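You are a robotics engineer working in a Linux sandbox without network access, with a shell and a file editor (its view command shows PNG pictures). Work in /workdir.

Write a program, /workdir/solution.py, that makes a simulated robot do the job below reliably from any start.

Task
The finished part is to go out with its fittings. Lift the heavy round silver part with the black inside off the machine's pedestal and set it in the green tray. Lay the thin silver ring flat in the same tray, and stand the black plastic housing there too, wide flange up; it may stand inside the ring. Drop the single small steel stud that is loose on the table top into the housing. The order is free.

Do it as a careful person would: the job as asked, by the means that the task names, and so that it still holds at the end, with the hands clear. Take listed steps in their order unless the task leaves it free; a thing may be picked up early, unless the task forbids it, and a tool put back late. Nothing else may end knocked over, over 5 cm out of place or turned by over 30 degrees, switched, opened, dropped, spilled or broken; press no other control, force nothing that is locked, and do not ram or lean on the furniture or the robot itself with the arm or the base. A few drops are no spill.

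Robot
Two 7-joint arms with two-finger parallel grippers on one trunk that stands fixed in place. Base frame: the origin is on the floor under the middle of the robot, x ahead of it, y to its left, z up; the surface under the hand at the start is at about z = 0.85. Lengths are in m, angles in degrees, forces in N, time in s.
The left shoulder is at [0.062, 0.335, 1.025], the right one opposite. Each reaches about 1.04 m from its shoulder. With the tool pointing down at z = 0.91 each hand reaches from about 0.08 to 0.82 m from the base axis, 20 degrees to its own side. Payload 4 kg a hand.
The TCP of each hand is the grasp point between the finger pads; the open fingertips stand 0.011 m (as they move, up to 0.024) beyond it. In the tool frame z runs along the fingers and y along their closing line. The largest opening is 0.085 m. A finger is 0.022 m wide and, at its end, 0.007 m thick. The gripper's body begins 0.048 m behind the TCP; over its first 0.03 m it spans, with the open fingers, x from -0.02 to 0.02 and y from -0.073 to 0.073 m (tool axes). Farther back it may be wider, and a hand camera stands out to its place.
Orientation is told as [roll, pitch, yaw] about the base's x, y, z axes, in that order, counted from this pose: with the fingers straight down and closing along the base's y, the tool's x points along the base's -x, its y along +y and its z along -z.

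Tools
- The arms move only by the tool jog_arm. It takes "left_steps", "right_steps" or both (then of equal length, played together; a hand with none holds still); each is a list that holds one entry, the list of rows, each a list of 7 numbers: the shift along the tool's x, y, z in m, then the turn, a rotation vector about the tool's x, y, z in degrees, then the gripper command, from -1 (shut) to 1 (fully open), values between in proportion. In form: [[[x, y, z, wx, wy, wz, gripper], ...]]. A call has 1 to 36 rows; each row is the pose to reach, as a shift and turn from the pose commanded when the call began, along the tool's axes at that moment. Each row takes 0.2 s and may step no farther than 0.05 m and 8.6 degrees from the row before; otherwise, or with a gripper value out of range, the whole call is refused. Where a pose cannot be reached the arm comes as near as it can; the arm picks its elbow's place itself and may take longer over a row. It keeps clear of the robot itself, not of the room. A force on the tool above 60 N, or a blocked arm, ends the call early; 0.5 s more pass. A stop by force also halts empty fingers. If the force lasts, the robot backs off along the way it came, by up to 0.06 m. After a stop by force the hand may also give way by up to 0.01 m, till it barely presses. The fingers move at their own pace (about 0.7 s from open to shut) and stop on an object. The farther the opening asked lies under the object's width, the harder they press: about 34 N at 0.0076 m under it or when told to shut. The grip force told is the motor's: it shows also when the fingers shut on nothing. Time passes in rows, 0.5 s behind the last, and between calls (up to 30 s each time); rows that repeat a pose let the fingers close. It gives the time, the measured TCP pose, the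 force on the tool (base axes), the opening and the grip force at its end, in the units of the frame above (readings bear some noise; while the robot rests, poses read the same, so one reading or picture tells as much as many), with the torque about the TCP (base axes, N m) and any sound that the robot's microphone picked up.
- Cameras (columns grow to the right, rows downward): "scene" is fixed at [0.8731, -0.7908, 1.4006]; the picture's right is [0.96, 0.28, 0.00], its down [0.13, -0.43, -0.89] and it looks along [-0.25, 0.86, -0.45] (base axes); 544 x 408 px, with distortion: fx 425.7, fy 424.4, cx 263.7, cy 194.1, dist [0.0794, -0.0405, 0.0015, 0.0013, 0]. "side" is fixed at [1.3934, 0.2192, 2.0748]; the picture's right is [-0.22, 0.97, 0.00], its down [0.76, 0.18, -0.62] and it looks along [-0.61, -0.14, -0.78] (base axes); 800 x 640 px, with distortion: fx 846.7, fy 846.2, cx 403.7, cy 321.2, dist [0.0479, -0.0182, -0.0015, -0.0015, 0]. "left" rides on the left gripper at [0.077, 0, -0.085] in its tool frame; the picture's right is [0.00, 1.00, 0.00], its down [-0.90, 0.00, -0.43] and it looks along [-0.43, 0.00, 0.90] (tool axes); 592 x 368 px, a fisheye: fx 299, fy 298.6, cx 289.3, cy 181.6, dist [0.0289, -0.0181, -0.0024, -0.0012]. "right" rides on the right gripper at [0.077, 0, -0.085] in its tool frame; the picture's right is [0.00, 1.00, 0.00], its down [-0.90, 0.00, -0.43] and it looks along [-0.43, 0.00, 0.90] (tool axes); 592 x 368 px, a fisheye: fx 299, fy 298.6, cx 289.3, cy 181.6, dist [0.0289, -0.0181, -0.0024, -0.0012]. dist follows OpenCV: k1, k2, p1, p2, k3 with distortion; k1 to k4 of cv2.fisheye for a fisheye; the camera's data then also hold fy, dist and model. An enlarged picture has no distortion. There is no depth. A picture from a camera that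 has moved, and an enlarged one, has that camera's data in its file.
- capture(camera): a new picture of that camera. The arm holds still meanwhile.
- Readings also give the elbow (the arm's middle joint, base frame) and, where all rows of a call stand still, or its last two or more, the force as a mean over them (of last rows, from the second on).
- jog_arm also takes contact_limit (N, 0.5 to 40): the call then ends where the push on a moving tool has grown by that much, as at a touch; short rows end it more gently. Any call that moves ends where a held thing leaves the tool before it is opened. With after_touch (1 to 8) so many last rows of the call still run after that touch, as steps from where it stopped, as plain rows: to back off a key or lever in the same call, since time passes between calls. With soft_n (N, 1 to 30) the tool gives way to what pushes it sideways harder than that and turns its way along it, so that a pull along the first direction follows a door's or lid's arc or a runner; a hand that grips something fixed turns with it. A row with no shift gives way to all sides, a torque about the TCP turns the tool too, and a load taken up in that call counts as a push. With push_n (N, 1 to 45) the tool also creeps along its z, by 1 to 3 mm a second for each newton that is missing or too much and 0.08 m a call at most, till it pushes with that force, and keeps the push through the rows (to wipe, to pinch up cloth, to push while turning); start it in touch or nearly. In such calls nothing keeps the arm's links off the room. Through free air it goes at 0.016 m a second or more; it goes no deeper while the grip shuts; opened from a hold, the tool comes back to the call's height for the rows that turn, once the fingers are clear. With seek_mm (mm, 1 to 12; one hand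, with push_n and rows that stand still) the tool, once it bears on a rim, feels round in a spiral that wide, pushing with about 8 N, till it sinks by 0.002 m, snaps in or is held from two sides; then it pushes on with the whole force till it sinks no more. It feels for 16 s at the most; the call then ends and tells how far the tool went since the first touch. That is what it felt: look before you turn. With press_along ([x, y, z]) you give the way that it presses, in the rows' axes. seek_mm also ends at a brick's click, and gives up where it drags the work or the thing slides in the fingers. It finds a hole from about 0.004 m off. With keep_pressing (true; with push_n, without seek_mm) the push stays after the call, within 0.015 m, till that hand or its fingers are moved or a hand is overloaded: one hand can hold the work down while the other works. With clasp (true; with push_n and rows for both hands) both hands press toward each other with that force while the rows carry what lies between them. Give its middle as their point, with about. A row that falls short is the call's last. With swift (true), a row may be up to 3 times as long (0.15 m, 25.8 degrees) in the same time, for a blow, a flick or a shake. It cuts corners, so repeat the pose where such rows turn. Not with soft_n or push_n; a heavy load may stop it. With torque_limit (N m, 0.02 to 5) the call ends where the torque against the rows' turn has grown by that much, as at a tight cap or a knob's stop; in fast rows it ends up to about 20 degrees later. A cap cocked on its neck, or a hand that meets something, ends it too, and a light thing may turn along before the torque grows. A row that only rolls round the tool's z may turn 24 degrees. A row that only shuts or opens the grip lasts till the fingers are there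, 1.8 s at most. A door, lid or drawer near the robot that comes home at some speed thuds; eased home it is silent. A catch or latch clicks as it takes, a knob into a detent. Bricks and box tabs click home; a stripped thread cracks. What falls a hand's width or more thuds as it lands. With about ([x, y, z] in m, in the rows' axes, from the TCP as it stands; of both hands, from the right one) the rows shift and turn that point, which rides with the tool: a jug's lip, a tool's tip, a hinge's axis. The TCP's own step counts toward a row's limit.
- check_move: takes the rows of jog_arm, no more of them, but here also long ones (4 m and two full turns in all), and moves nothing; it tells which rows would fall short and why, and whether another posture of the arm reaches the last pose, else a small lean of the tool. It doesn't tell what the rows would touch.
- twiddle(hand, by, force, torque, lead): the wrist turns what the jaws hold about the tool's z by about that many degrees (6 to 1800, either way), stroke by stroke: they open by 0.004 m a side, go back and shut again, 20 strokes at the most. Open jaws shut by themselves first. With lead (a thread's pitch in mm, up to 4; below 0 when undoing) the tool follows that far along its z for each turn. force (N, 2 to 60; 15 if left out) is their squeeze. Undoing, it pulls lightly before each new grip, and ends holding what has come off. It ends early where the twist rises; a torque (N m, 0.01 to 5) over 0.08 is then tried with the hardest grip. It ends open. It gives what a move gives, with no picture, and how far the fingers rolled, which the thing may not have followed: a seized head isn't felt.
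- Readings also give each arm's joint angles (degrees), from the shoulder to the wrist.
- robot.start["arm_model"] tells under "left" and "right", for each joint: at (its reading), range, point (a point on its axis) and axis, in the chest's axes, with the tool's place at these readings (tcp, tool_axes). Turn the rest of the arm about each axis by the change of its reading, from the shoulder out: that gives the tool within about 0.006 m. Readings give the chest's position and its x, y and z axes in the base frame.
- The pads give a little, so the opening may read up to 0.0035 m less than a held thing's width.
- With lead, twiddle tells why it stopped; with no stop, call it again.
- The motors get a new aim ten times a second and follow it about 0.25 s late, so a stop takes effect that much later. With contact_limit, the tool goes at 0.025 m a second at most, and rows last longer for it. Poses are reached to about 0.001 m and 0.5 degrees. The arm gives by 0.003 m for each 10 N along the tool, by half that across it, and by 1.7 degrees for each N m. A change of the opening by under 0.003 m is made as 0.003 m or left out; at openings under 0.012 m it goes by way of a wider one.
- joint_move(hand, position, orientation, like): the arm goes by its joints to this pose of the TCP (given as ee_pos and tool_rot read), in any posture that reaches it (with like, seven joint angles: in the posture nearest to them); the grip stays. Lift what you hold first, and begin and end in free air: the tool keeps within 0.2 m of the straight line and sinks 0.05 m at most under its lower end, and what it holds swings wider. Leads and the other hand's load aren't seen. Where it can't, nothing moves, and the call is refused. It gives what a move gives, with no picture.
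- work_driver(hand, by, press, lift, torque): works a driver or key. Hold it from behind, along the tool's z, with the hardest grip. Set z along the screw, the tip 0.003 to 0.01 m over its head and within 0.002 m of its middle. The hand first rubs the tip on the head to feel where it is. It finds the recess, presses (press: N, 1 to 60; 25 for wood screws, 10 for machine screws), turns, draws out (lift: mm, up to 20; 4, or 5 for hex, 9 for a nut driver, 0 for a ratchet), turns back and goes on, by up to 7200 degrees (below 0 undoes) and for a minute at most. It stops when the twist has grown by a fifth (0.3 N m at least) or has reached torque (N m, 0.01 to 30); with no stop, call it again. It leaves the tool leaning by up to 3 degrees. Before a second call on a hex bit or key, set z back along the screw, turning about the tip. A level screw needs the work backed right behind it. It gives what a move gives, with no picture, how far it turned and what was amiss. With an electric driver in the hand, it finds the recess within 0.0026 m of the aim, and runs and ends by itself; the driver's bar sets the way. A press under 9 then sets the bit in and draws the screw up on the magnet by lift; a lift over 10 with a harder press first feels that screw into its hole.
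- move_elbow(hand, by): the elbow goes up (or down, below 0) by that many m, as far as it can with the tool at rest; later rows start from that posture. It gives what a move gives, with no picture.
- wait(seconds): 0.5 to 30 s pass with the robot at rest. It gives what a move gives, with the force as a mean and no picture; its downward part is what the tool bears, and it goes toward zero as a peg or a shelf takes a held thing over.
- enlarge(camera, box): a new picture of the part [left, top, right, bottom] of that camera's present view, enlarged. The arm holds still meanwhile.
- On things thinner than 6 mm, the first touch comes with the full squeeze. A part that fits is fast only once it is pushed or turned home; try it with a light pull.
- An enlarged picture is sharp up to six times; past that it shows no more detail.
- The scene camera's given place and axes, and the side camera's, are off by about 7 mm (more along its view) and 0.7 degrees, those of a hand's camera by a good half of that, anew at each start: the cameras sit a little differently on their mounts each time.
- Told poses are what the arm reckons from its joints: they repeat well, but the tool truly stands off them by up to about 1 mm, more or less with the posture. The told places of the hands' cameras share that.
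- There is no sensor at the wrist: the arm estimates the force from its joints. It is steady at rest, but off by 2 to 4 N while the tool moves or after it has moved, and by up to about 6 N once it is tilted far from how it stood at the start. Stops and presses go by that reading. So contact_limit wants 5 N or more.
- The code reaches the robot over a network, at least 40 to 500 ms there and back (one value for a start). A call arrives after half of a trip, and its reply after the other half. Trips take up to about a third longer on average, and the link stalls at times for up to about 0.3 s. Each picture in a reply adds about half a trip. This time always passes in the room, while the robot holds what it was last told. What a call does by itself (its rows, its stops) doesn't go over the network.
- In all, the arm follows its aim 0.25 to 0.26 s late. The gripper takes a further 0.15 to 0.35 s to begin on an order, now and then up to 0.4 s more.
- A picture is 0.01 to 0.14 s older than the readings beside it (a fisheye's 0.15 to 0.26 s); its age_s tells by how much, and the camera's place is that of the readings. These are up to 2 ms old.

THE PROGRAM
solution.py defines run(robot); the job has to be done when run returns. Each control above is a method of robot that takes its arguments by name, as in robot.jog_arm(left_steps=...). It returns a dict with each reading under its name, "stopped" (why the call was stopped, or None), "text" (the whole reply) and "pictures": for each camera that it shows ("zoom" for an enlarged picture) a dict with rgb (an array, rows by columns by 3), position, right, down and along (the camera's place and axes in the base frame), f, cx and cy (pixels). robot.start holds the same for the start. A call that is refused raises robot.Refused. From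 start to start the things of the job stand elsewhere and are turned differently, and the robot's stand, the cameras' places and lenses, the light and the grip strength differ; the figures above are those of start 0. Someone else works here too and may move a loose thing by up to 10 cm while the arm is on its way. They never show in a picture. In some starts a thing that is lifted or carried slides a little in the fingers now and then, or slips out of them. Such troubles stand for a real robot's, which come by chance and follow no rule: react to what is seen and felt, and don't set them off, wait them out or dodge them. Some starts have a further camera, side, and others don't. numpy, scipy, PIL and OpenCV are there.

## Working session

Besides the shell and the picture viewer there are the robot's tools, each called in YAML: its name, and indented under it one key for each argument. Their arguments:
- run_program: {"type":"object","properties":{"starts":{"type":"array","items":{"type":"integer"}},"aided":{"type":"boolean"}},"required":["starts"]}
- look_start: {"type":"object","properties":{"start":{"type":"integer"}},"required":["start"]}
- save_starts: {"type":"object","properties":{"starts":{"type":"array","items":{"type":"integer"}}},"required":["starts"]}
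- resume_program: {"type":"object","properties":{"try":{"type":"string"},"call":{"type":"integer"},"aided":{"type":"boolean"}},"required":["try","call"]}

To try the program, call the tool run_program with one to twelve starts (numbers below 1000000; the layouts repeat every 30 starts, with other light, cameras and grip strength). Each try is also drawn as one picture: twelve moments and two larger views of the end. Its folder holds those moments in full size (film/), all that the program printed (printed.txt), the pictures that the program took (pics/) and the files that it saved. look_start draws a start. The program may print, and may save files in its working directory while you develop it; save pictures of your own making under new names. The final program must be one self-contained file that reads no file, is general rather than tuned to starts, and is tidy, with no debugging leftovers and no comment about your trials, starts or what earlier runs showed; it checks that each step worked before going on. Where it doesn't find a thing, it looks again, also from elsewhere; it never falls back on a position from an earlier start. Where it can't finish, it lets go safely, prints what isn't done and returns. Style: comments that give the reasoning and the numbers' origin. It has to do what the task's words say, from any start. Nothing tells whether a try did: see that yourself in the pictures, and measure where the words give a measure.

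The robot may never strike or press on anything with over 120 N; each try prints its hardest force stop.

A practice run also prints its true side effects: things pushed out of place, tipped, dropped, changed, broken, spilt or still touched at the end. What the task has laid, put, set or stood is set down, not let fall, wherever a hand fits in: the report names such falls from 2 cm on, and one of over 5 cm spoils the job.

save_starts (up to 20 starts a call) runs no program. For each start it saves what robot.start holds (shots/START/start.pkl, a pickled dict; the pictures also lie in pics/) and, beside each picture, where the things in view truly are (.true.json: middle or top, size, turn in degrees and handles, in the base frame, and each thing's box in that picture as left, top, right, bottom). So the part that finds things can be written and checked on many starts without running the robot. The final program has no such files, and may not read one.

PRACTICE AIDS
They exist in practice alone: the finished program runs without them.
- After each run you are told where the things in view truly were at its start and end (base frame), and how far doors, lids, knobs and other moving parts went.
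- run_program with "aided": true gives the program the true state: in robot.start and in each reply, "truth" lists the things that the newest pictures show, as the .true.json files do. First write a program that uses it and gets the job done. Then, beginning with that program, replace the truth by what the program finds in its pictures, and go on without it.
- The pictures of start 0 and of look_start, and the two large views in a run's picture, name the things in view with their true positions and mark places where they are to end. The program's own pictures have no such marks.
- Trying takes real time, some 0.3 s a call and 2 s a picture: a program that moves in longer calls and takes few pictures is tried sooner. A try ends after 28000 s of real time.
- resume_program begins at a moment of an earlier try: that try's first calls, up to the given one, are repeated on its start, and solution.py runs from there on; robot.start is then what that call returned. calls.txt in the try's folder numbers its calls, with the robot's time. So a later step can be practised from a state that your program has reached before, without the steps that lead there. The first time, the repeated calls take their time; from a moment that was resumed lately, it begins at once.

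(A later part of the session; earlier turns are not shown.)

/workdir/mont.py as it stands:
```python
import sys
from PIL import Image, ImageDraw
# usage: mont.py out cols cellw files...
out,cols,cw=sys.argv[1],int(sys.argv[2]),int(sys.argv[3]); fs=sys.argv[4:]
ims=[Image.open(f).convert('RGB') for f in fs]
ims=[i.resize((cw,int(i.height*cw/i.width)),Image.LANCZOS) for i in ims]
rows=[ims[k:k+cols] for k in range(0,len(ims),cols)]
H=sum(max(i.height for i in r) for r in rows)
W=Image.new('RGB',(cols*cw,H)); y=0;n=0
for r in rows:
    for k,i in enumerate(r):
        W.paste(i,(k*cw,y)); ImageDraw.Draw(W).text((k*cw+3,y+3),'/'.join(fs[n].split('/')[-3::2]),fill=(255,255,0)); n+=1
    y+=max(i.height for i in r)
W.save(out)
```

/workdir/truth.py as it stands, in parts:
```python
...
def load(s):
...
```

```bash
cd /workdir && cat debug.py x3.py kin.py t19.py off.py pr.sh; ls; ls runs
```

```text
# ---- development hooks
STUD_NAME="stud"
np.set_printoptions(precision=4,suppress=True,linewidth=220)
TRUTH={}; NOW=[0.0]
NAMES={'green tray':'outfeed tray','ring':'bezel ring','housing':'plastic housing','round part':'round part','stud':'spare stud'}
def _t(t): return f"[{t['centre'][0]:.3f},{t['centre'][1]:.3f},{t['centre'][2]:.3f}] t{t.get('tilt')} y{t.get('yaw')}"
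def note(tag,name,pose,*more):
    t=TRUTH.get(NAMES[name])
    print(f"{NOW[0]:6.1f} {tag} {name}:",pose and f"{pose.origin} t{pose.tilt:.1f} y{pose.yaw:.1f}",*[np.round(m,4) for m in more],'| true',t and _t(t))
class Spy:
    def __init__(s,robot): s.robot=robot; s.start=robot.start; s.Refused=robot.Refused; s.n=0; s.j={}; s.take(robot.start)
    def take(s,r):
        NOW[0]=r.get('time_s',NOW[0])
        for t in r.get('truth',[]) or []:
            if 'centre' in t and t['name'] in NAMES.values() and 'size' in t: TRUTH[t['name']]=t
    def __getattr__(s,name):
        def call(**kw):
            try: r=getattr(s.robot,name)(**kw)
            except s.robot.Refused as e: print('REFUSED',name,e); raise
            s.n+=1; s.take(r)
            if name=='joint_move': print(f"{NOW[0]:6.1f} #{s.n} jm",kw['hand'][0],np.round(kw['position'],2),np.round(s.j.get(kw['hand'],0)),'->',np.round(r[kw['hand']+'_joint angles']),r['stopped'] or '',np.round((np.array(r[kw['hand']+'_ee_pos'])-kw['position'])*1000,1))
            for h in ('left','right'):
                if h+'_joint angles' in r: s.j[h]=r[h+'_joint angles']
            if name in ('jog_arm','move_elbow'):
                side=kw.get('hand') or ('left' if 'left_steps' in kw else 'right')
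                shut=name=='jog_arm' and kw[side+'_steps'][0][0][6]<-0.9
                oor='out of reach' in r['text']
                if shut or r['stopped'] or oor or name=='move_elbow' or 'sound' in r['text'].lower():
                    extra=[l for l in r['text'].split('\n') if 'sound' in l.lower() or 'out of reach' in l]
                    print(f"{NOW[0]:6.1f}   #{s.n} {side[0]} {np.array(r[side+'_ee_pos'])} {r[side+'_tool_rot']} w{r[side+'_grip_width']} g{r[side+'_grip_force']} F{r[side+'_force']}",(r['stopped'] or '')[:90],[e.replace('hand out of reach, approached as far as the arm can','OOR')[:150] for e in extra] or '', np.round(r[side+'_joint angles']).astype(int).tolist())
            return r
        return call
_run=run
def run(robot): _run(Spy(robot))

def _run(robot):
    job=Job(robot)
    job.left.mount=np.array([0.0009,0.0007,-0.0057,-0.2584,0.2159,0.543]); job.right.mount=np.array([0.0002,0.0032,0.0022,0.0026,0.0814,0.2799])
    job.tray=upright([0.415,0.0011,0.85],89.9); job.poses[HOUSING]=upright([0.4217,0.086,0.854],25.9)
    try:
        job.drop_stud(); job.set_part()
    except Trouble as t: print(t)
    job.right.stand_by()
import numpy as np
from scipy.spatial.transform import Rotation as Rot
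def rotm(a,t):
    K=np.array([[0,-a[2],a[1]],[a[2],0,-a[0]],[-a[1],a[0],0]]); return np.eye(3)+np.sin(t)*K+(1-np.cos(t))*K@K
class Kin:
    def __init__(s,start,side):
        m=start['arm_model'][side]; c=np.array(start['chest position'])
        s.q0=np.array(m['at']); s.P=np.array(m['point'])+c; s.A=np.array(m['axis']); s.A/=np.linalg.norm(s.A,axis=1)[:,None]
        s.tcp=np.array(m['tcp'])+c; s.R=np.array(m['tool_axes']).T; s.range=np.array(m['range'])
    def fk(s,q):
        R=np.eye(3);t=np.zeros(3);P=[];A=[]
        for i in range(7):
            P.append(R@s.P[i]+t);A.append(R@s.A[i])
            Ri=rotm(s.A[i],np.radians(q[i]-s.q0[i])); t=t+R@(s.P[i]-Ri@s.P[i]); R=R@Ri
        return R@s.tcp+t,R@s.R,np.array(P),np.array(A)
    def torque(s,q,W=0,com=None):
        p,R,P,A=s.fk(q); sh,el,wr=P[1],P[3],P[5]
        u1=(el-sh)/np.linalg.norm(el-sh);u2=(wr-el)/np.linalg.norm(wr-el);u3=R[:,2]
        M=[(1.1636,sh+0.0996*u1,1),(1.1636,sh+0.328*u1,2),(0.9302,el+0.0755*u2,3),(0.6781,el+0.272*u2,4),(0.6781,wr+0.045*u3,5),(0.5,wr+0.136*u3,6),(0.9,wr+0.217*u3,6),(W/9.81,p if com is None else com,6)]
        tau=np.zeros(7)
        for m,c,j in M:
            for i in range(j+1): tau[i]+=np.cross(c-P[i],[0,0,-9.81*m])@A[i]
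        return tau
import pickle,numpy as np
from kin import *
from scipy.optimize import least_squares
exec(open('src/core.py').read()); exec(open('src/arm.py').read())
np.set_printoptions(precision=2,suppress=True,linewidth=200)
K=Kin(pickle.load(open('shots/0/start.pkl','rb')),'right')
for tag,q in (('017 .904 no',[39.1,75.1,103.8,43.9,-90.8,63.8,1.8]),('017 .884 no',[42.6,75.3,105.0,50.7,-91.6,64.7,5.8]),('017 .864 no',[45.9,74.8,104.7,57.1,-91.3,64.6,9.7]),('017 .844 yes',[48.7,74.2,106.3,62.7,-92.5,65.8,13.0]),
  ('028 .864 no',[-3,74,-97,54,119,79,-57]),('028 .845 no',[-5,74,-98,60,120,82,-60]),('028 .827 ?',[-7,73,-98,66,120,83,-64]),('028 .806',[-8,72,-100,70,119,86,-66])):
    print(tag,K.torque(q,0)[1:4],K.torque(q,14)[1:6],K.fk(q)[2][3])
def ik(pose,q0,ez):
    def f(q):
        p,R,P,A=K.fk(q); return np.r_[(p-pose.origin)*100,Rotation.from_matrix(R@pose.axes.T).as_rotvec()*10,(P[3][2]-ez)*30]
    r=least_squares(f,q0); return r.x,r.cost
for y in (-0.085,-0.135,-0.185):
 for x in (0.92,0.88,0.86):
  for way,lean in ((-5,47),(13,47),(30,47),(-25,47),(-5,52)):
    o=f"{x} {y} way{way} lean{lean}"
    for ez in (1.2,1.12,1.05):
        q,c=ik(Pose([x,y,1.02],tool(way,lean)),[45,75,105,57,-91,64,10],ez); o+=f" | {K.torque(q,14)[1]:.1f}"+('*' if c>0.05 else '')
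    q,c=ik(Pose([x,y,1.02],tool(way,lean)),[-3,74,-97,54,119,79,-57],1.1); o+=f" | out {K.torque(q,14)[1]:.1f}"
    if y==-0.135 or (way,lean)==(-5,47): print(o)
exec(open('src/core.py').read()); exec(open('src/vision.py').read()); from dev import *
import time,sys
np.set_printoptions(suppress=True,linewidth=200,precision=4)
def V(L,k,M=np.zeros(6)): return View(L[k],M,L[k]['opening'])
MM=pickle.load(open('v/mounts.pkl','rb'))
def err(p,t,dy=0,off=np.zeros(3)):
    o=p(off); return f"({(o[0]-t['centre'][0])*1000:5.1f},{(o[1]-t['centre'][1])*1000:5.1f},{(o[2]-.85)*1000:5.1f}) t{p.tilt:4.1f} y{wrap(p.yaw-t['yaw']-dy):6.1f}"
#!/bin/bash
cut -c1-260 runs/$1*/printed.txt | sed 's/stopped in row/ST/; s/ (\(left\|right\) hand)//; s/the force on the tool changed by as much as was asked.*/touch/; s/; the commanded.*//; s/   */ /g'
__pycache__
bench.py
cam.py
cap.py
debug.py
dev.py
e1.py
e10.py
e11.py
e12.py
e13.py
e2.py
e3.py
e4.py
e5.py
e6.py
e7.py
e8.py
e9.py
kin.py
lib0.py
mk.sh
mont.py
off.py
pics
pr.sh
runs
shots
solution.py
src
start0
t1.py
t10.py
t11.py
t12.py
t13.py
t14.py
t15.py
t16.py
t17.py
t18.py
t19.py
t2.py
t3.py
t4.py
t5.py
t6.py
t7.py
t8.py
t9.py
truth.py
v
x1.py
x2.py
x3.py
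003_start0
004_start0
005_start0
006_start0
007_start0
008_start0
009_start0
010_start10
011_start17
012_start17
013_start0
014_start0
015_start0
016_start10
016_start17
017_start4
018_start30
018_start31
018_start32
018_start33
018_start34
018_start35
018_start36
018_start37
018_start38
018_start39
018_start40
018_start41
019_start4
020_start4
021_start4
022_start4
023_start0
024_start4
025_start0
026_start0
027_start0
028_start0
```

```bash
cd /workdir && ./pr.sh 028 | tail -50; echo; tail -45 runs/028_start0/calls.txt | cut -c1-200
```

```text
 218.0 #3 jm l [0.33 0.36 1.17] [ 85. -36. 62. 90. 13. 99. 157.] -> [ 86. -36. 61. 90. 14. 99. 156.] [ 0.8 -0.1 -0.1]
 227.7 #5 jm r [ 0.42 -0.28 1.12] [130. -13. 110. 87. 12. 89. 70.] -> [ 8. 7. 0. 86. 0. 88. 82.] [ 0.3 -0.3 0.4]
 228.8 spot stud: [ 0.394 -0.334 0.862] t0.0 y0.0 0.3254 | true [0.395,-0.335,0.860] t0 y-17.0
 237.6 stud stud: [ 0.395 -0.333 0.87 ] t0.0 y0.0 0.3846 | true [0.395,-0.335,0.860] t0 y-17.0
 247.9 #23 r [ 0.395 -0.333 0.8768] [-0.1, -0.2, -90.1] w0.0132 g34.1 F[-2.8, 0.6, -0.4] [0, 18, 1, 121, 0, 41, 91]
 255.7 #24 r [0.4196 0.0588 0.9998] [-0.1, 0.1, -90.1] w0.0132 g33.6 F[-1.3, 0.8, -0.8] [44, 32, -5, 71, 3, 77, 41]
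 256.6 #25 r [0.4184 0.0871 1.0002] [-0.1, 0.1, -90.1] w0.0132 g33.6 F[0.7, 1.3, -0.8] [46, 35, -5, 66, 3, 79, 39]
 257.7 unmoved housing: [0.4238 0.0858 0.854 ] t0.0 y25.9 0.77 0.0022 | true [0.418,0.090,0.904] t0 y-21.0
 262.6 #28 r [0.4187 0.0874 0.9209] [-0.1, 0.2, -90.1] w0.0132 g34.1 F[-0.1, 1.4, 0.4] [46, 39, -6, 75, 4, 67, 38]
 279.4 sighting round part: [ 0.9309 -0.1353 0.962 ] t0.0 y71.7 0.6083 | true [0.930,-0.135,0.992] t0 y-90.0
 282.7 sighting round part: [ 0.931 -0.1355 0.962 ] t0.0 y71.8 0.85 | true [0.930,-0.135,0.992] t0 y-90.0
 282.7 pedestal round part: [ 0.9303 -0.1359 0.962 ] t0.0 y-168.0 | true [0.930,-0.135,0.992] t0 y-90.0
 289.5 #48 r [ 0.8212 -0.1357 1.0802] [0.3, 47.0, 175.2] w0.0691 g0.1 F[-1.5, -0.3, 0.0] [-4, 69, -101, 59, 118, 86, -59]
 294.3 #50 r [ 0.9244 -0.1361 1.0125] [0.0, 47.2, 174.9] w0.0691 g0.3 F[-2.4, 1.0, 3.1] ST 12: touch
 295.8 #51 r [ 0.9239 -0.1358 1.0142] [0.0, 47.2, 174.9] w0.0616 g33.7 F[-1.3, 0.1, 5.0] [5, 76, -97, 33, 121, 71, -46]
 297.0 #52 r [ 0.9241 -0.1358 1.0142] [0.1, 46.6, 174.9] w0.0616 g33.4 F[-3.2, 0.3, -3.4] [6, 76, -97, 32, 120, 71, -45]
 298.4 #53 r [ 0.9044 -0.1373 1.0178] [-0.3, 46.7, 174.6] w0.0616 g33.0 F[-1.5, 1.2, -5.2] [2, 75, -96, 41, 119, 74, -50]
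 299.7 #54 r [ 0.8848 -0.14 1.0171] [-0.5, 46.2, 174.5] w0.0616 g33.4 F[-0.9, 0.9, -6.4] [-1, 75, -97, 48, 120, 77, -53]
 301.1 #55 r [ 0.8644 -0.1414 1.016 ] [0.1, 46.0, 175.1] w0.0616 g33.2 F[-3.4, 1.0, -7.5] [-3, 74, -97, 54, 119, 79, -57]
 302.4 #56 r [ 0.8449 -0.1436 1.0129] [0.3, 45.9, 175.1] w0.0616 g32.8 F[-2.5, 1.5, -9.7] [-5, 74, -98, 60, 120, 82, -60]
 303.8 #57 r [ 0.8273 -0.145 1.0265] [-0.3, 47.5, 174.4] w0.0616 g33.1 F[6.9, 3.9, -6.3] [-7, 73, -98, 66, 120, 83, -64]
 305.4 #58 r [ 0.8063 -0.147 1.0406] [-0.4, 47.3, 174.4] w0.0612 g32.7 F[4.3, 5.6, -5.8] [-8, 72, -100, 70, 119, 86, -66]
 306.8 #59 r [ 0.7842 -0.1504 1.0456] [0.1, 47.1, 175.0] w0.03 g1.7 F[-0.3, 1.1, 0.7] ST 4: the held thing left the tool
 308.1 #60 r [ 0.7643 -0.1527 1.0444] [0.1, 47.0, 175.1] w0.0 g26.7 F[-1.2, 0.3, 0.0] [-12, 70, -100, 78, 117, 89, -71]
 309.6 #61 r [ 0.7447 -0.1547 1.0443] [0.2, 47.0, 175.2] w0.0 g26.2 F[-2.4, -0.7, 0.1] [-13, 69, -101, 83, 116, 91, -73]
 313.4 #62 r [ 0.63 -0.1564 1.0446] [-0.3, 47.0, -150.4] w0.0 g26.3 F[0.0, 1.2, 1.6] [-32, 75, -118, 106, 103, 80, -48]
 316.5 #63 r [ 0.6301 -0.1559 1.0444] [0.0, 46.9, -149.9] w0.0 g26.4 F[-1.0, 0.7, 0.5] [-37, 32, -68, 106, 60, 21, -34]
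 317.6 in hand round part: [ 0.6135 -0.1692 1.0278] t29.4 y-58.6 0.3774 | true [0.847,-0.133,0.989] t12 y-82.0
 320.6 #67 r [ 0.6307 -0.1559 0.9121] [-0.1, 46.9, -149.9] w0.0 g26.3 F[-2.4, -0.3, 1.9] [8, 30, -1, 117, 51, -19, -34]
 326.8 #68 r [ 0.4309 -0.0846 0.9181] [0.3, 47.1, -88.5] w0.0 g26.7 F[-1.4, -0.1, 1.4] [-12, 31, -20, 117, 123, -46, -48]
 327.9 watch green tray: [0.4158 0.0061 0.85 ] t0.0 y90.2 0 0.1844 0.2167 | true [0.415,0.000,0.862] t0 y-90.0
 329.3 in hand round part: [ 0.4435 -0.1224 0.9311] t49.0 y128.5 0.35 | true [0.847,-0.133,0.989] t12 y-82.0
 331.0 #74 r [ 0.4323 -0.0469 0.8969] [0.1, 47.1, -88.3] w0.0 g26.6 F[-1.8, -2.3, 1.9] [-8, 35, -22, 117, 119, -40, -47]
 333.4 #75 r [ 0.4322 -0.0467 0.8784] [0.3, 47.2, -88.1] w0.0 g25.7 F[0.3, -2.2, 0.8] ST 9: touch
REFUSED joint_move it found no way there; nothing moved
 343.8 sighting round part: [0.4452 0.0515 0.8867] t10.2 y65.3 0.4083 | true [0.847,-0.133,0.989] t12 y-82.0
 361.8 #82 jm r [ 0.41 -0.09 1.17] [ 76. 28. 78. 65. 152. -107. -99.] -> [ 32. 17. -3. 64. 1. 100. 55.] [-0. 0.2 0.3]
 362.9 sighting round part: [0.4497 0.052 0.898 ] t40.0 y22.7 0.4337 | true [0.847,-0.133,0.989] t12 y-82.0
the round part was not found
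 370.7 #86 jm r [ 0.33 -0.36 1.17] [ 88. -39. 59. 90. 16. 100. 152.] -> [ 89. -39. 58. 90. 16. 100. 151.] [0.6 0.4 0.3]

176 279.4 s capture
177 281.7 s jog_arm
178 282.7 s wait
179 282.8 s capture
180 283.4 s enlarge
181 285.3 s jog_arm
182 289.5 s move_elbow
183 291.2 s jog_arm
184 294.3 s jog_arm
185 295.8 s jog_arm
186 297.0 s jog_arm
187 298.4 s jog_arm
188 299.7 s jog_arm
189 301.1 s jog_arm
190 302.4 s jog_arm
191 303.8 s jog_arm
192 305.4 s jog_arm
193 306.8 s jog_arm
194 308.1 s jog_arm
195 309.6 s jog_arm
196 313.4 s jog_arm
197 316.5 s move_elbow
198 317.6 s wait
199 317.7 s capture
200 317.8 s enlarge
201 320.6 s jog_arm
202 326.8 s jog_arm
203 327.9 s wait
204 327.9 s capture
205 329.3 s wait
206 329.4 s capture
207 329.5 s enlarge
208 331.0 s jog_arm
209 333.4 s jog_arm
210 335.4 s jog_arm
211 337.1 s jog_arm
212 342.7 s jog_arm
213 343.8 s wait
214 343.9 s capture
215 347.4 s jog_arm
216 361.8 s joint_move
217 362.9 s wait
218 362.9 s capture
219 369.9 s jog_arm
220 370.7 s joint_move
```

View /workdir/start0/pics/000_side.png

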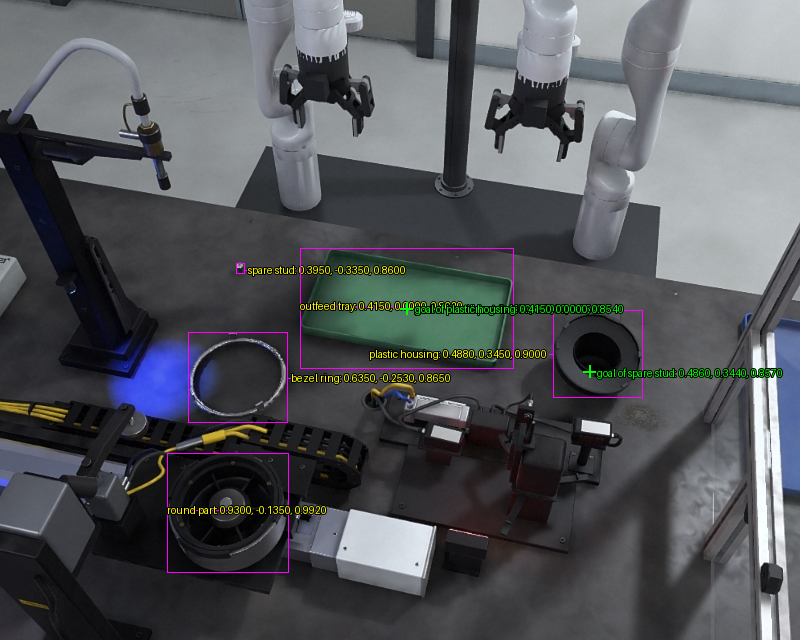

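View /workdir/start0/pics/000_scene.png

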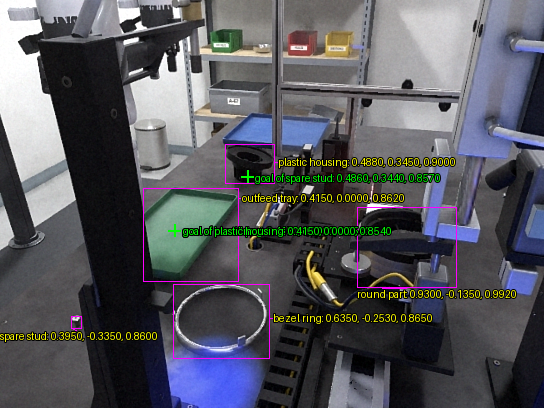

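```bash
cd /workdir && ls runs/028_start0 runs/028_start0/pics runs/028_start0/film | tr '\n' ' '; echo; python3 t19.py; python3 - <<'E'
import json,glob
for s in range(30):
    f=sorted(glob.glob(f'shots/{s}/pics/*.true.json'))
    seen={}
    for g in f:
        d=json.load(open(g))
        for t in (d if isinstance(d,list) else d.get('things',d.get('truth',[]))):
            seen[t['name']]=t
    print(s,seen.get('round part',{}).get('centre'),end=' | ')
E
cut -c1-220 runs/017_start4/printed.txt | tail -40
```

```text
runs/028_start0: calls.txt film film.png pics printed.txt solution.py  runs/028_start0/film: 00_210s.png 01_222s.png 02_236s.png 03_256s.png 04_269s.png 05_283s.png 06_283s.png 07_298s.png 08_317s.png 09_333s.png 10_362s.png 11_371s.png  runs/028_start0/pics: 164_right.json 164_right.png 172_right.json 172_right.png 176_right.json 176_right.png 177_zoom.json 177_zoom.png 182_right.json 182_right.png 183_zoom.json 183_zoom.png 187_right.json 187_right.png 194_right.json 194_right.png 200_right.json 200_right.png 201_zoom.json 201_zoom.png 205_right.json 205_right.png 206_zoom.json 206_zoom.png 210_right.json 210_right.png 213_right.json 213_right.png 214_zoom.json 214_zoom.png 236_right.json 236_right.png 237_zoom.json 237_zoom.png 241_left.json 241_left.png 243_right.json 243_right.png 244_zoom.json 244_zoom.png 253_right.json 253_right.png 258_right.json 258_right.png 
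017 .904 no [26.87 -7.28  0.11] [ 37.75 -12.29   0.17   0.17   5.22] [ 0.39 -0.08  1.13]
017 .884 no [25.95 -8.04  0.36] [ 36.26 -13.52   0.55   0.42   5.19] [ 0.37 -0.06  1.13]
017 .864 no [24.98 -8.65  0.86] [ 34.71 -14.51   1.37   0.71   5.15] [ 0.35 -0.05  1.13]
017 .844 yes [24.02 -9.05  1.15] [ 33.23 -15.16   1.81   1.05   5.12] [ 0.34 -0.03  1.13]
028 .864 no [26.04  6.78  1.11] [37.12 10.08  1.38 -4.22  2.87] [ 0.46 -0.36  1.15]
028 .845 no [25.24  7.28  1.24] [35.93 10.86  1.56 -4.46  2.56] [ 0.46 -0.38  1.15]
028 .827 ? [24.32  7.74  1.63] [34.63 11.65  2.16 -4.7   2.35] [ 0.46 -0.39  1.15]
028 .806 [23.5   7.92  1.77] [33.4  11.99  2.32 -4.73  2.23] [ 0.45 -0.4   1.16]
0.92 -0.085 way-5 lean47 | 40.4 | 40.4 | 41.7 | out 41.9
0.88 -0.085 way-5 lean47 | 36.8 | 37.1 | 38.6 | out 39.7
0.86 -0.085 way-5 lean47 | 35.1 | 35.6 | 37.1 | out 38.6
0.92 -0.135 way-5 lean47 | 38.9 | 39.1 | 40.6 | out 41.0
0.92 -0.135 way13 lean47 | 38.7 | 39.0 | 40.3 | out 40.0
0.92 -0.135 way30 lean47 | 39.9 | 40.3 | 41.2 | out 40.1
0.92 -0.135 way-25 lean47 | 40.9* | 41.3* | 41.3* | out 41.4
0.92 -0.135 way-5 lean52 | 37.6 | 37.7 | 38.9 | out 40.2
0.88 -0.135 way-5 lean47 | 35.4 | 35.9 | 37.4 | out 38.6
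0.88 -0.135 way13 lean47 | 35.5 | 36.2 | 37.4 | out 37.3
0.88 -0.135 way30 lean47 | 37.0 | 37.5 | 38.6 | out 37.1
0.88 -0.135 way-25 lean47 | 38.0 | 38.1 | 40.1 | out 40.4
0.88 -0.135 way-5 lean52 | 34.3 | 34.6 | 35.9 | out 37.8
0.86 -0.135 way-5 lean47 | 33.8 | 34.5 | 35.9 | out 37.5
0.86 -0.135 way13 lean47 | 34.0 | 34.8 | 36.1 | out 36.1
0.86 -0.135 way30 lean47 | 35.6 | 36.2 | 37.4 | out 35.8
0.86 -0.135 way-25 lean47 | 36.1 | 36.3 | 38.0 | out 39.5
0.86 -0.135 way-5 lean52 | 32.7 | 33.2 | 34.5 | out 36.7
0.92 -0.185 way-5 lean47 | 37.8 | 38.1 | 39.5 | out 40.1
0.88 -0.185 way-5 lean47 | 34.5 | 35.1 | 36.5 | out 37.7
0.86 -0.185 way-5 lean47 | 32.9 | 33.7 | 35.1 | out 36.5
0 [0.93, -0.135, 0.992] | 1 [0.93, -0.135, 0.992] | 2 [0.93, -0.085, 0.992] | 3 [0.93, -0.185, 0.992] | 4 [0.93, -0.135, 0.992] | 5 [0.93, -0.135, 0.992] | 6 [0.93, -0.085, 0.992] | 7 [0.93, -0.135, 0.992] | 8 [0.93, -0.135, 0.992] | 9 [0.93, -0.185, 0.992] | 10 [0.98, -0.085, 0.992] | 11 [0.93, -0.135, 0.992] | 12 [0.93, -0.135, 0.992] | 13 [0.93, -0.134, 0.992] | 14 [0.93, -0.085, 0.992] | 15 [0.93, -0.085, 0.992] | 16 [0.93, -0.134, 0.992] | 17 [0.93, -0.134, 0.992] | 18 [0.98, -0.084, 0.992] | 19 [0.98, -0.135, 0.992] | 20 [0.93, -0.085, 0.992] | 21 [0.93, -0.135, 0.992] | 22 [0.93, -0.135, 0.992] | 23 [0.93, -0.135, 0.992] | 24 [0.93, -0.135, 0.992] | 25 [0.98, -0.085, 0.992] | 26 [0.93, -0.135, 0.992] | 27 [0.93, -0.085, 0.992] | 28 [0.98, -0.185, 0.992] | 29 [0.93, -0.135, 0.992] | drag 64.7 [ 0.8235 -0.1449  1.0406] [ 0. -1. -0.] [0.3, 46.8, 175.2] [  1.5   1.7 -15.4] 0.0612 [51.5, 72.8, 106.7, 67.5, -91.7, 66.2, 15.9] [0.3221, -0.0221, 1.143]  
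     ([0.831, -0.144, 1.02], 6, -89.0)
drag 66.3 [ 0.8036 -0.1473  1.0419] [ 0. -1. -0.] [0.4, 46.8, 175.3] [  0.3   0.3 -15.6] 0.0612 [54.3, 72.1, 106.8, 72.4, -91.2, 66.1, 18.8] [0.3058, -0.011, 1.1481]  
     ([0.811, -0.146, 1.022], 6, -89.0)
drag 68.7 [ 0.7834 -0.1495  1.0425] [ 0. -1.  0.] [0.3, 46.8, 175.2] [  0.2   1.6 -15.5] 0.0612 [56.8, 72.3, 108.4, 77.3, -92.1, 67.1, 21.4] [0.292, -0.0011, 1.1469]  
     ([0.791, -0.148, 1.022], 6, -89.0)
drag 70.2 [ 0.7636 -0.1507  1.0419] [ 0. -0. -0.] [0.3, 46.8, 175.2] [  1.    1.3 -15.3] 0.0612 [59.4, 71.8, 108.7, 81.7, -91.6, 66.9, 23.9] [0.2761, 0.0092, 1.1509]  
     ([0.772, -0.15, 1.022], 6, -89.0)
drag 71.8 [ 0.7439 -0.1537  1.0422] [ 1. -1. -0.] [0.2, 46.8, 175.1] [  0.7   1.1 -15.6] 0.0612 [61.9, 71.1, 109.1, 86.0, -91.2, 66.8, 26.3] [0.2599, 0.0161, 1.1551]  
     ([0.752, -0.152, 1.022], 6, -89.0)
low 82.5 [ 0.6145 -0.2263  0.9214] [ 1. -2. -1.] [0.4, 46.8, 175.2] [ -0.7   0.  -15.1] 0.0612 [34.0, 27.0, 18.0, 122.4, -44.5, -15.6, 21.7] [0.2231, -0.2271, 1.3991]  
down 85.2 [ 0.6156 -0.2261  0.9121] [0. 0. 0.] [-3.2, 47.3, 172.7] [ -1.2   0.6 -12.7] 0.0612 [27.0, 27.8, 10.3, 123.7, -37.3, -19.6, 14.8] [0.2381, -0.2449, 1.3958] 9 (right hand): the force on the tool changed 
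([0.627, -0.223, 0.888], 6, -89.0)
look 91.6 [ 0.5511 -0.2233  1.0204] [ 0. -0. -2.] [0.0, 30.3, 179.6] [ 0.3 -0.1 -1.7] 0.0718 [75.5, 21.8, 77.5, 109.9, -31.6, 37.3, 15.4] [0.11, -0.1762, 1.4131]  
look 96.5 [ 0.5782 -0.2283  1.0335] [ 0. -0. -2.] [20.1, 0.1, -90.4] [-0.9 -0.3 -2.2] 0.0718 [47.2, 21.0, 47.0, 92.6, -17.0, 53.2, 92.7] [0.171, -0.2209, 1.4159]  
look 101.2 [ 0.571 -0.223  1.031] [ 0.  0. -1.] [-0.1, -25.3, -0.3] [ 0.7  1.7 -2. ] 0.0718 [37.6, 14.9, 27.8, 99.2, -2.2, 42.8, 168.9] [0.152, -0.2669, 1.431]  
touch 109.7 [ 0.6282 -0.2235  0.8969] [0. 0. 0.] [0.0, -0.6, -18.1] [-0.4 -1.8 -0.2] 0.0718 [21.9, 43.9, 22.0, 71.2, -16.1, 67.4, 162.4] [0.3339, -0.2261, 1.326] 10 (right hand): the force on the tool change 
grip 112.6 [ 0.6275 -0.2262  0.8998] [-1. -3.  1.] [0.0, -0.5, -18.3] [-1.6 -3.   0.4] 0.0627 [21.7, 43.7, 22.0, 71.0, -16.0, 67.8, 162.4] [0.3339, -0.227, 1.3269]  
lift 114.2 [ 0.6282 -0.2238  0.9331] [ 0. -0. -1.] [-0.1, -0.4, -18.3] [  0.3  -1.  -15.6] 0.0627 [21.5, 42.0, 21.8, 67.6, -14.8, 72.7, 161.1] [0.3259, -0.2309, 1.3359]  
([0.628, -0.221, 0.921], 6, -89.0)
([0.627, -0.221, 0.922], 6, -89.0)
([0.628, -0.221, 0.888], 6, -89.0)
touch 132.5 [ 0.6284 -0.2209  0.8965] [0. 0. 0.] [0.4, 0.0, -18.2] [ 0.1 -1.3  0.6] 0.0779 [21.5, 44.2, 21.5, 70.5, -16.4, 68.0, 162.3] [0.337, -0.227, 1.3252] 11 (right hand): the force on the tool change 
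grip 135.9 [ 0.6274 -0.2229  0.8981] [-1. -2. -0.] [0.0, 0.2, -18.4] [-0.1 -1.6 -1. ] 0.0627 [21.4, 44.2, 21.5, 70.2, -16.0, 68.6, 162.0] [0.3371, -0.2278, 1.3249]  
lift 138.3 [ 0.6284 -0.2215  0.9329] [ 0. -1. -1.] [-0.1, 0.3, -18.4] [  1.3  -0.2 -13.3] 0.0627 [21.1, 42.5, 21.2, 66.5, -14.8, 73.9, 160.8] [0.3291, -0.2321, 1.3328]  
([0.629, -0.219, 0.923], 6, -89.0)
([0.628, -0.219, 0.921], 5, -89.0)
([0.63, -0.219, 0.888], 6, -89.0)
touch 154.9 [ 0.63   -0.2199  0.8966] [0. 0. 0.] [0.0, 0.1, -11.7] [ 1.9 -1.6 -0.4] 0.0749 [20.6, 44.5, 19.6, 69.5, -14.6, 68.5, 167.4] [0.3388, -0.2307, 1.324] 11 (right hand): the force on the tool change 
grip 157.8 [ 0.6294 -0.2208  0.8989] [-1. -1.  0.] [-0.4, 0.1, -12.2] [ 2.4 -2.9  0.8] 0.0623 [20.8, 44.4, 19.7, 69.4, -14.3, 68.9, 166.8] [0.338, -0.23, 1.3242]  
lift 160.2 [ 0.6296 -0.2191  0.9327] [-0.  1. -1.] [-0.4, 0.3, -12.2] [  2.   -0.7 -13.2] 0.0619 [20.5, 42.7, 19.4, 65.8, -13.2, 74.0, 165.6] [0.3311, -0.235, 1.332]  
([0.63, -0.217, 0.921], 4, -90.0)
([0.631, -0.217, 0.92], 4, -90.0)
([0.631, -0.217, 0.888], 6, -90.0)
touch 177.8 [ 0.6312 -0.2172  0.8978] [0. 0. 0.] [-0.3, 0.2, -19.2] [ 1.1 -1.1  0.3] 0.0684 [20.8, 44.8, 19.5, 68.7, -14.4, 69.2, 159.4] [0.34, -0.2301, 1.3219] 11 (right hand): the force on the tool change 
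grip 180.5 [ 0.6304 -0.2186  0.8996] [-1. -1. -0.] [-0.4, 0.2, -19.3] [ 2.  -2.6 -0.9] 0.0627 [20.8, 44.5, 19.5, 68.7, -14.2, 69.4, 159.3] [0.3392, -0.2301, 1.3231]  
lift 182.8 [ 0.63   -0.2167  0.9336] [-1.  1. -1.] [-0.5, 0.4, -19.4] [  1.1  -2.4 -15.9] 0.0627 [20.5, 42.9, 19.2, 65.3, -13.2, 74.4, 158.1] [0.332, -0.234, 1.3322]  
([0.631, -0.215, 0.922], 6, -90.0)
([0.631, -0.215, 0.922], 6, -90.0)
([0.632, -0.214, 0.888], 6, -90.0)
```

```bash
cd /workdir && python3 mont.py v/m1.png 2 800 runs/028_start0/pics/210_right.png runs/028_start0/pics/213_right.png runs/028_start0/pics/236_right.png runs/028_start0/film/07_298s.png; cut -c1-200 runs/017_start4/printed.txt | head -30; cat runs/016_start10/printed.txt | cut -c1-200 | head -40
```

```text
cal 6.4 [ 0.4164 -0.0202  1.1155] [ 0. -0.  1.] [0.0, 7.8, -0.1] [ 1.1 -1.  -0.3] 0.0851 [28.3, 28.3, -18.1, 58.4, 3.0, 100.1, 135.5] [0.2368, -0.241, 1.396]  
cal 11.9 [ 0.4078 -0.153   0.9489] [-0. -0.  0.] [-0.3, 5.0, -90.0] [ 2.5 -1.3 -1. ] 0.0851 [24.9, 16.1, 2.3, 107.1, -6.5, 55.4, 71.0] [0.168, -0.2858, 1.429]  
cal 16.8 [0.3706 0.0302 1.1109] [ 0.  0. -1.] [0.1, 14.8, 179.9] [ 0.4 -0.2 -1.4] 0.0851 [63.4, 15.7, 8.7, 77.9, 10.0, 78.3, -56.6] [0.116, -0.2299, 1.43]  
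stud 21.8 [ 0.2997 -0.2936  0.9845] [-0.  0. -0.] [0.0, 0.1, -90.0] [ 0.6 -0.2 -1.1] 0.0851 [36.2, -5.9, 25.5, 123.9, 2.8, 61.5, 77.8] [0.0312, -0.3592, 1.4442]  
stud 26.3 [ 0.2931 -0.2831  1.0417] [ 0. -0. -0.] [0.1, 0.1, 0.2] [ 0.8 -0.2 -1.5] 0.0851 [53.2, -12.0, 34.1, 116.1, 6.8, 74.1, 158.6] [0.0152, -0.4009, 1.4368]  
look 38.5 [ 0.8202 -0.1351  1.0789] [ 0. -0. -1.] [0.0, 46.9, 174.8] [ 0.1  1.  -2.1] 0.0851 [40.7, 43.1, 41.5, 62.3, -15.5, 37.6, -15.9] [0.2851, -0.146, 1.329]  
elbow 44.0 [ 0.8203 -0.1354  1.0792] [ 0. -0. -1.] [0.0, 46.9, 174.9] [ 0.   1.7 -2.9] 0.0692 [50.9, 70.3, 109.3, 62.9, -89.6, 69.6, 12.0] [0.3218, -0.0299, 1.161]  
look 46.2 [ 0.8702 -0.135   1.0692] [ 0.  0. -1.] [0.0, 46.9, 174.8] [-0.7 -0.1 -3.4] 0.0692 [43.1, 71.5, 107.7, 49.3, -90.4, 68.5, 4.6] [0.362, -0.0659, 1.1531]  
above 48.7 [ 0.9233 -0.1348  1.0443] [-0. -0. -1.] [0.0, 46.9, 174.8] [-0.4 -0.5 -1.6] 0.0692 [33.3, 73.0, 105.2, 30.8, -89.1, 65.7, -6.2] [0.4049, -0.119, 1.142]  
touch 52.7 [ 0.9232 -0.1342  1.0108] [0. 0. 0.] [0.0, 46.8, 174.9] [0.5 1.6 0. ] 0.0692 [35.5, 76.0, 105.0, 36.4, -91.0, 63.4, -3.2] [0.4009, -0.1029, 1.121] 15 (right hand): the force on the tool cha
grip 54.8 [ 0.923  -0.1353  1.0123] [-0. -1.  2.] [-0.1, 46.8, 174.8] [-1.8  0.4  1.4] 0.0616 [35.4, 75.8, 104.9, 36.3, -91.0, 63.4, -3.2] [0.4011, -0.1041, 1.122]  
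drag 57.6 [ 0.9041 -0.1368  1.0159] [ 1. -1. -8.] [-0.2, 46.4, 174.8] [  1.    2.3 -13.1] 0.0616 [39.1, 75.1, 103.8, 43.9, -90.8, 63.8, 1.8] [0.3851, -0.0829, 1.1269]  
     ([0.912, -0.135, 0.996], 4, -89.0)
drag 59.1 [ 0.8838 -0.1389  1.0169] [  1.  -1. -11.] [0.8, 46.2, 175.4] [  1.    0.1 -14.8] 0.0616 [42.6, 75.3, 105.0, 50.7, -91.6, 64.7, 5.8] [0.37, -0.063, 1.1259]  
     ([0.891, -0.137, 0.997], 5, -89.0)
drag 60.7 [ 0.8637 -0.1408  1.0175] [  1.  -1. -11.] [1.1, 46.1, 175.7] [  1.3   1.3 -13.9] 0.0616 [45.9, 74.8, 104.7, 57.1, -91.3, 64.6, 9.7] [0.3531, -0.046, 1.1289]  
     ([0.872, -0.14, 0.998], 5, -89.0)
drag 63.1 [ 0.8438 -0.1429  1.0288] [ 1. -1. -1.] [0.5, 46.5, 175.3] [  1.3   0.8 -16.2] 0.0612 [48.7, 74.2, 106.3, 62.7, -92.5, 65.8, 13.0] [0.3381, -0.0328, 1.1329]  
     ([0.852, -0.141, 1.009], 5, -89.0)
drag 64.7 [ 0.8235 -0.1449  1.0406] [ 0. -1. -0.] [0.3, 46.8, 175.2] [  1.5   1.7 -15.4] 0.0612 [51.5, 72.8, 106.7, 67.5, -91.7, 66.2, 15.9] [0.3221, -0.0221, 1.143]  
     ([0.831, -0.144, 1.02], 6, -89.0)
drag 66.3 [ 0.8036 -0.1473  1.0419] [ 0. -1. -0.] [0.4, 46.8, 175.3] [  0.3   0.3 -15.6] 0.0612 [54.3, 72.1, 106.8, 72.4, -91.2, 66.1, 18.8] [0.3058, -0.011, 1.1481]  
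     ([0.811, -0.146, 1.022], 6, -89.0)
drag 68.7 [ 0.7834 -0.1495  1.0425] [ 0. -1.  0.] [0.3, 46.8, 175.2] [  0.2   1.6 -15.5] 0.0612 [56.8, 72.3, 108.4, 77.3, -92.1, 67.1, 21.4] [0.292, -0.0011, 1.1469]  
     ([0.791, -0.148, 1.022], 6, -89.0)
drag 70.2 [ 0.7636 -0.1507  1.0419] [ 0. -0. -0.] [0.3, 46.8, 175.2] [  1.    1.3 -15.3] 0.0612 [59.4, 71.8, 108.7, 81.7, -91.6, 66.9, 23.9] [0.2761, 0.0092, 1.1509]  
     ([0.772, -0.15, 1.022], 6, -89.0)
drag 71.8 [ 0.7439 -0.1537  1.0422] [ 1. -1. -0.] [0.2, 46.8, 175.1] [  0.7   1.1 -15.6] 0.0612 [61.9, 71.1, 109.1, 86.0, -91.2, 66.8, 26.3] [0.2599, 0.0161, 1.1551]  
     ([0.752, -0.152, 1.022], 6, -89.0)
low 82.5 [ 0.6145 -0.2263  0.9214] [ 1. -2. -1.] [0.4, 46.8, 175.2] [ -0.7   0.  -15.1] 0.0612 [34.0, 27.0, 18.0, 122.4, -44.5, -15.6, 21.7] [0.2231, -0.2271, 1.3991]  
0 0.867 0 z 0.0002 w 0.0036 0.0036 0.0036 33.9 ([0.627, -0.115, 0.865], 0) ([0.627, -0.114, 0.902], 2) ([0.627, -0.114, 0.901], 2) ([0.627, -0.114, 0.902], 2) [ 0.5 -0.3 -5.6] [0.35 0.27 0.06] False F
0 0.8655 0 z -0.0002 w 0.0036 0.0036 0.0036 33.3 ([0.629, -0.114, 0.865], 0) ([0.629, -0.113, 0.903], 2) ([0.629, -0.113, 0.903], 2) ([0.628, -0.113, 0.903], 2) [-0.9 -1.3 -5.7] [ 0.49  0.11 -0.02] Fa
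0 0.8505 0 z 0.0 w 0.0104 0.0104 0.0104 37.1 ([0.629, -0.112, 0.869], 3) ([0.628, -0.112, 0.909], 3) ([0.628, -0.112, 0.909], 3) ([0.629, -0.113, 0.908], 3) [-0.6  0.  -3.5] [ 0.27 -0.08 -0.01] False 
0 0.864 0 z -0.0008 w 0.0036 0.0036 0.0036 33.2 ([0.629, -0.113, 0.865], 0) ([0.629, -0.113, 0.902], 1) ([0.629, -0.113, 0.902], 2) ([0.629, -0.113, 0.901], 2) [-1.1 -0.3 -3.9] [ 0.35  0.1  -0.08] Fal
0 0.8505 4 z 0.0002 w 0.0104 0.0104 0.0104 36.9 ([0.63, -0.113, 0.865], 0) ([0.63, -0.113, 0.904], 1) ([0.63, -0.113, 0.903], 1) ([0.63, -0.113, 0.903], 1) [ 0.9  0.2 -6.3] [ 0.32  0.33 -0.07] False F
0 0.8505 -4 z 0.0004 w 0.0104 0.0104 0.0104 37.5 ([0.627, -0.112, 0.874], 6) ([0.627, -0.112, 0.913], 7) ([0.627, -0.112, 0.913], 7) ([0.628, -0.112, 0.912], 7) [-0.6 -0.8 -4.6] [ 0.28  0.04 -0.02] Fa
30 0.851 11 z 0.0017 w 0.0064 0.0064 0.0064 36.7 ([0.629, -0.112, 0.865], 0) ([0.63, -0.112, 0.904], 0) ([0.63, -0.112, 0.904], 0) ([0.63, -0.113, 0.904], 0) [ 0.6  0.1 -2.9] [ 0.2   0.28 -0.11] False
0 0.858 0 z -0.0007 w 0.01 0.0104 0.0104 37.9 ([0.628, -0.111, 0.865], 0) ([0.627, -0.111, 0.885], 14) ([0.627, -0.111, 0.885], 14) ([0.627, -0.11, 0.884], 13) [-0.1 -1.4 -3.7] [0.38 0.05 0.  ] False 
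```

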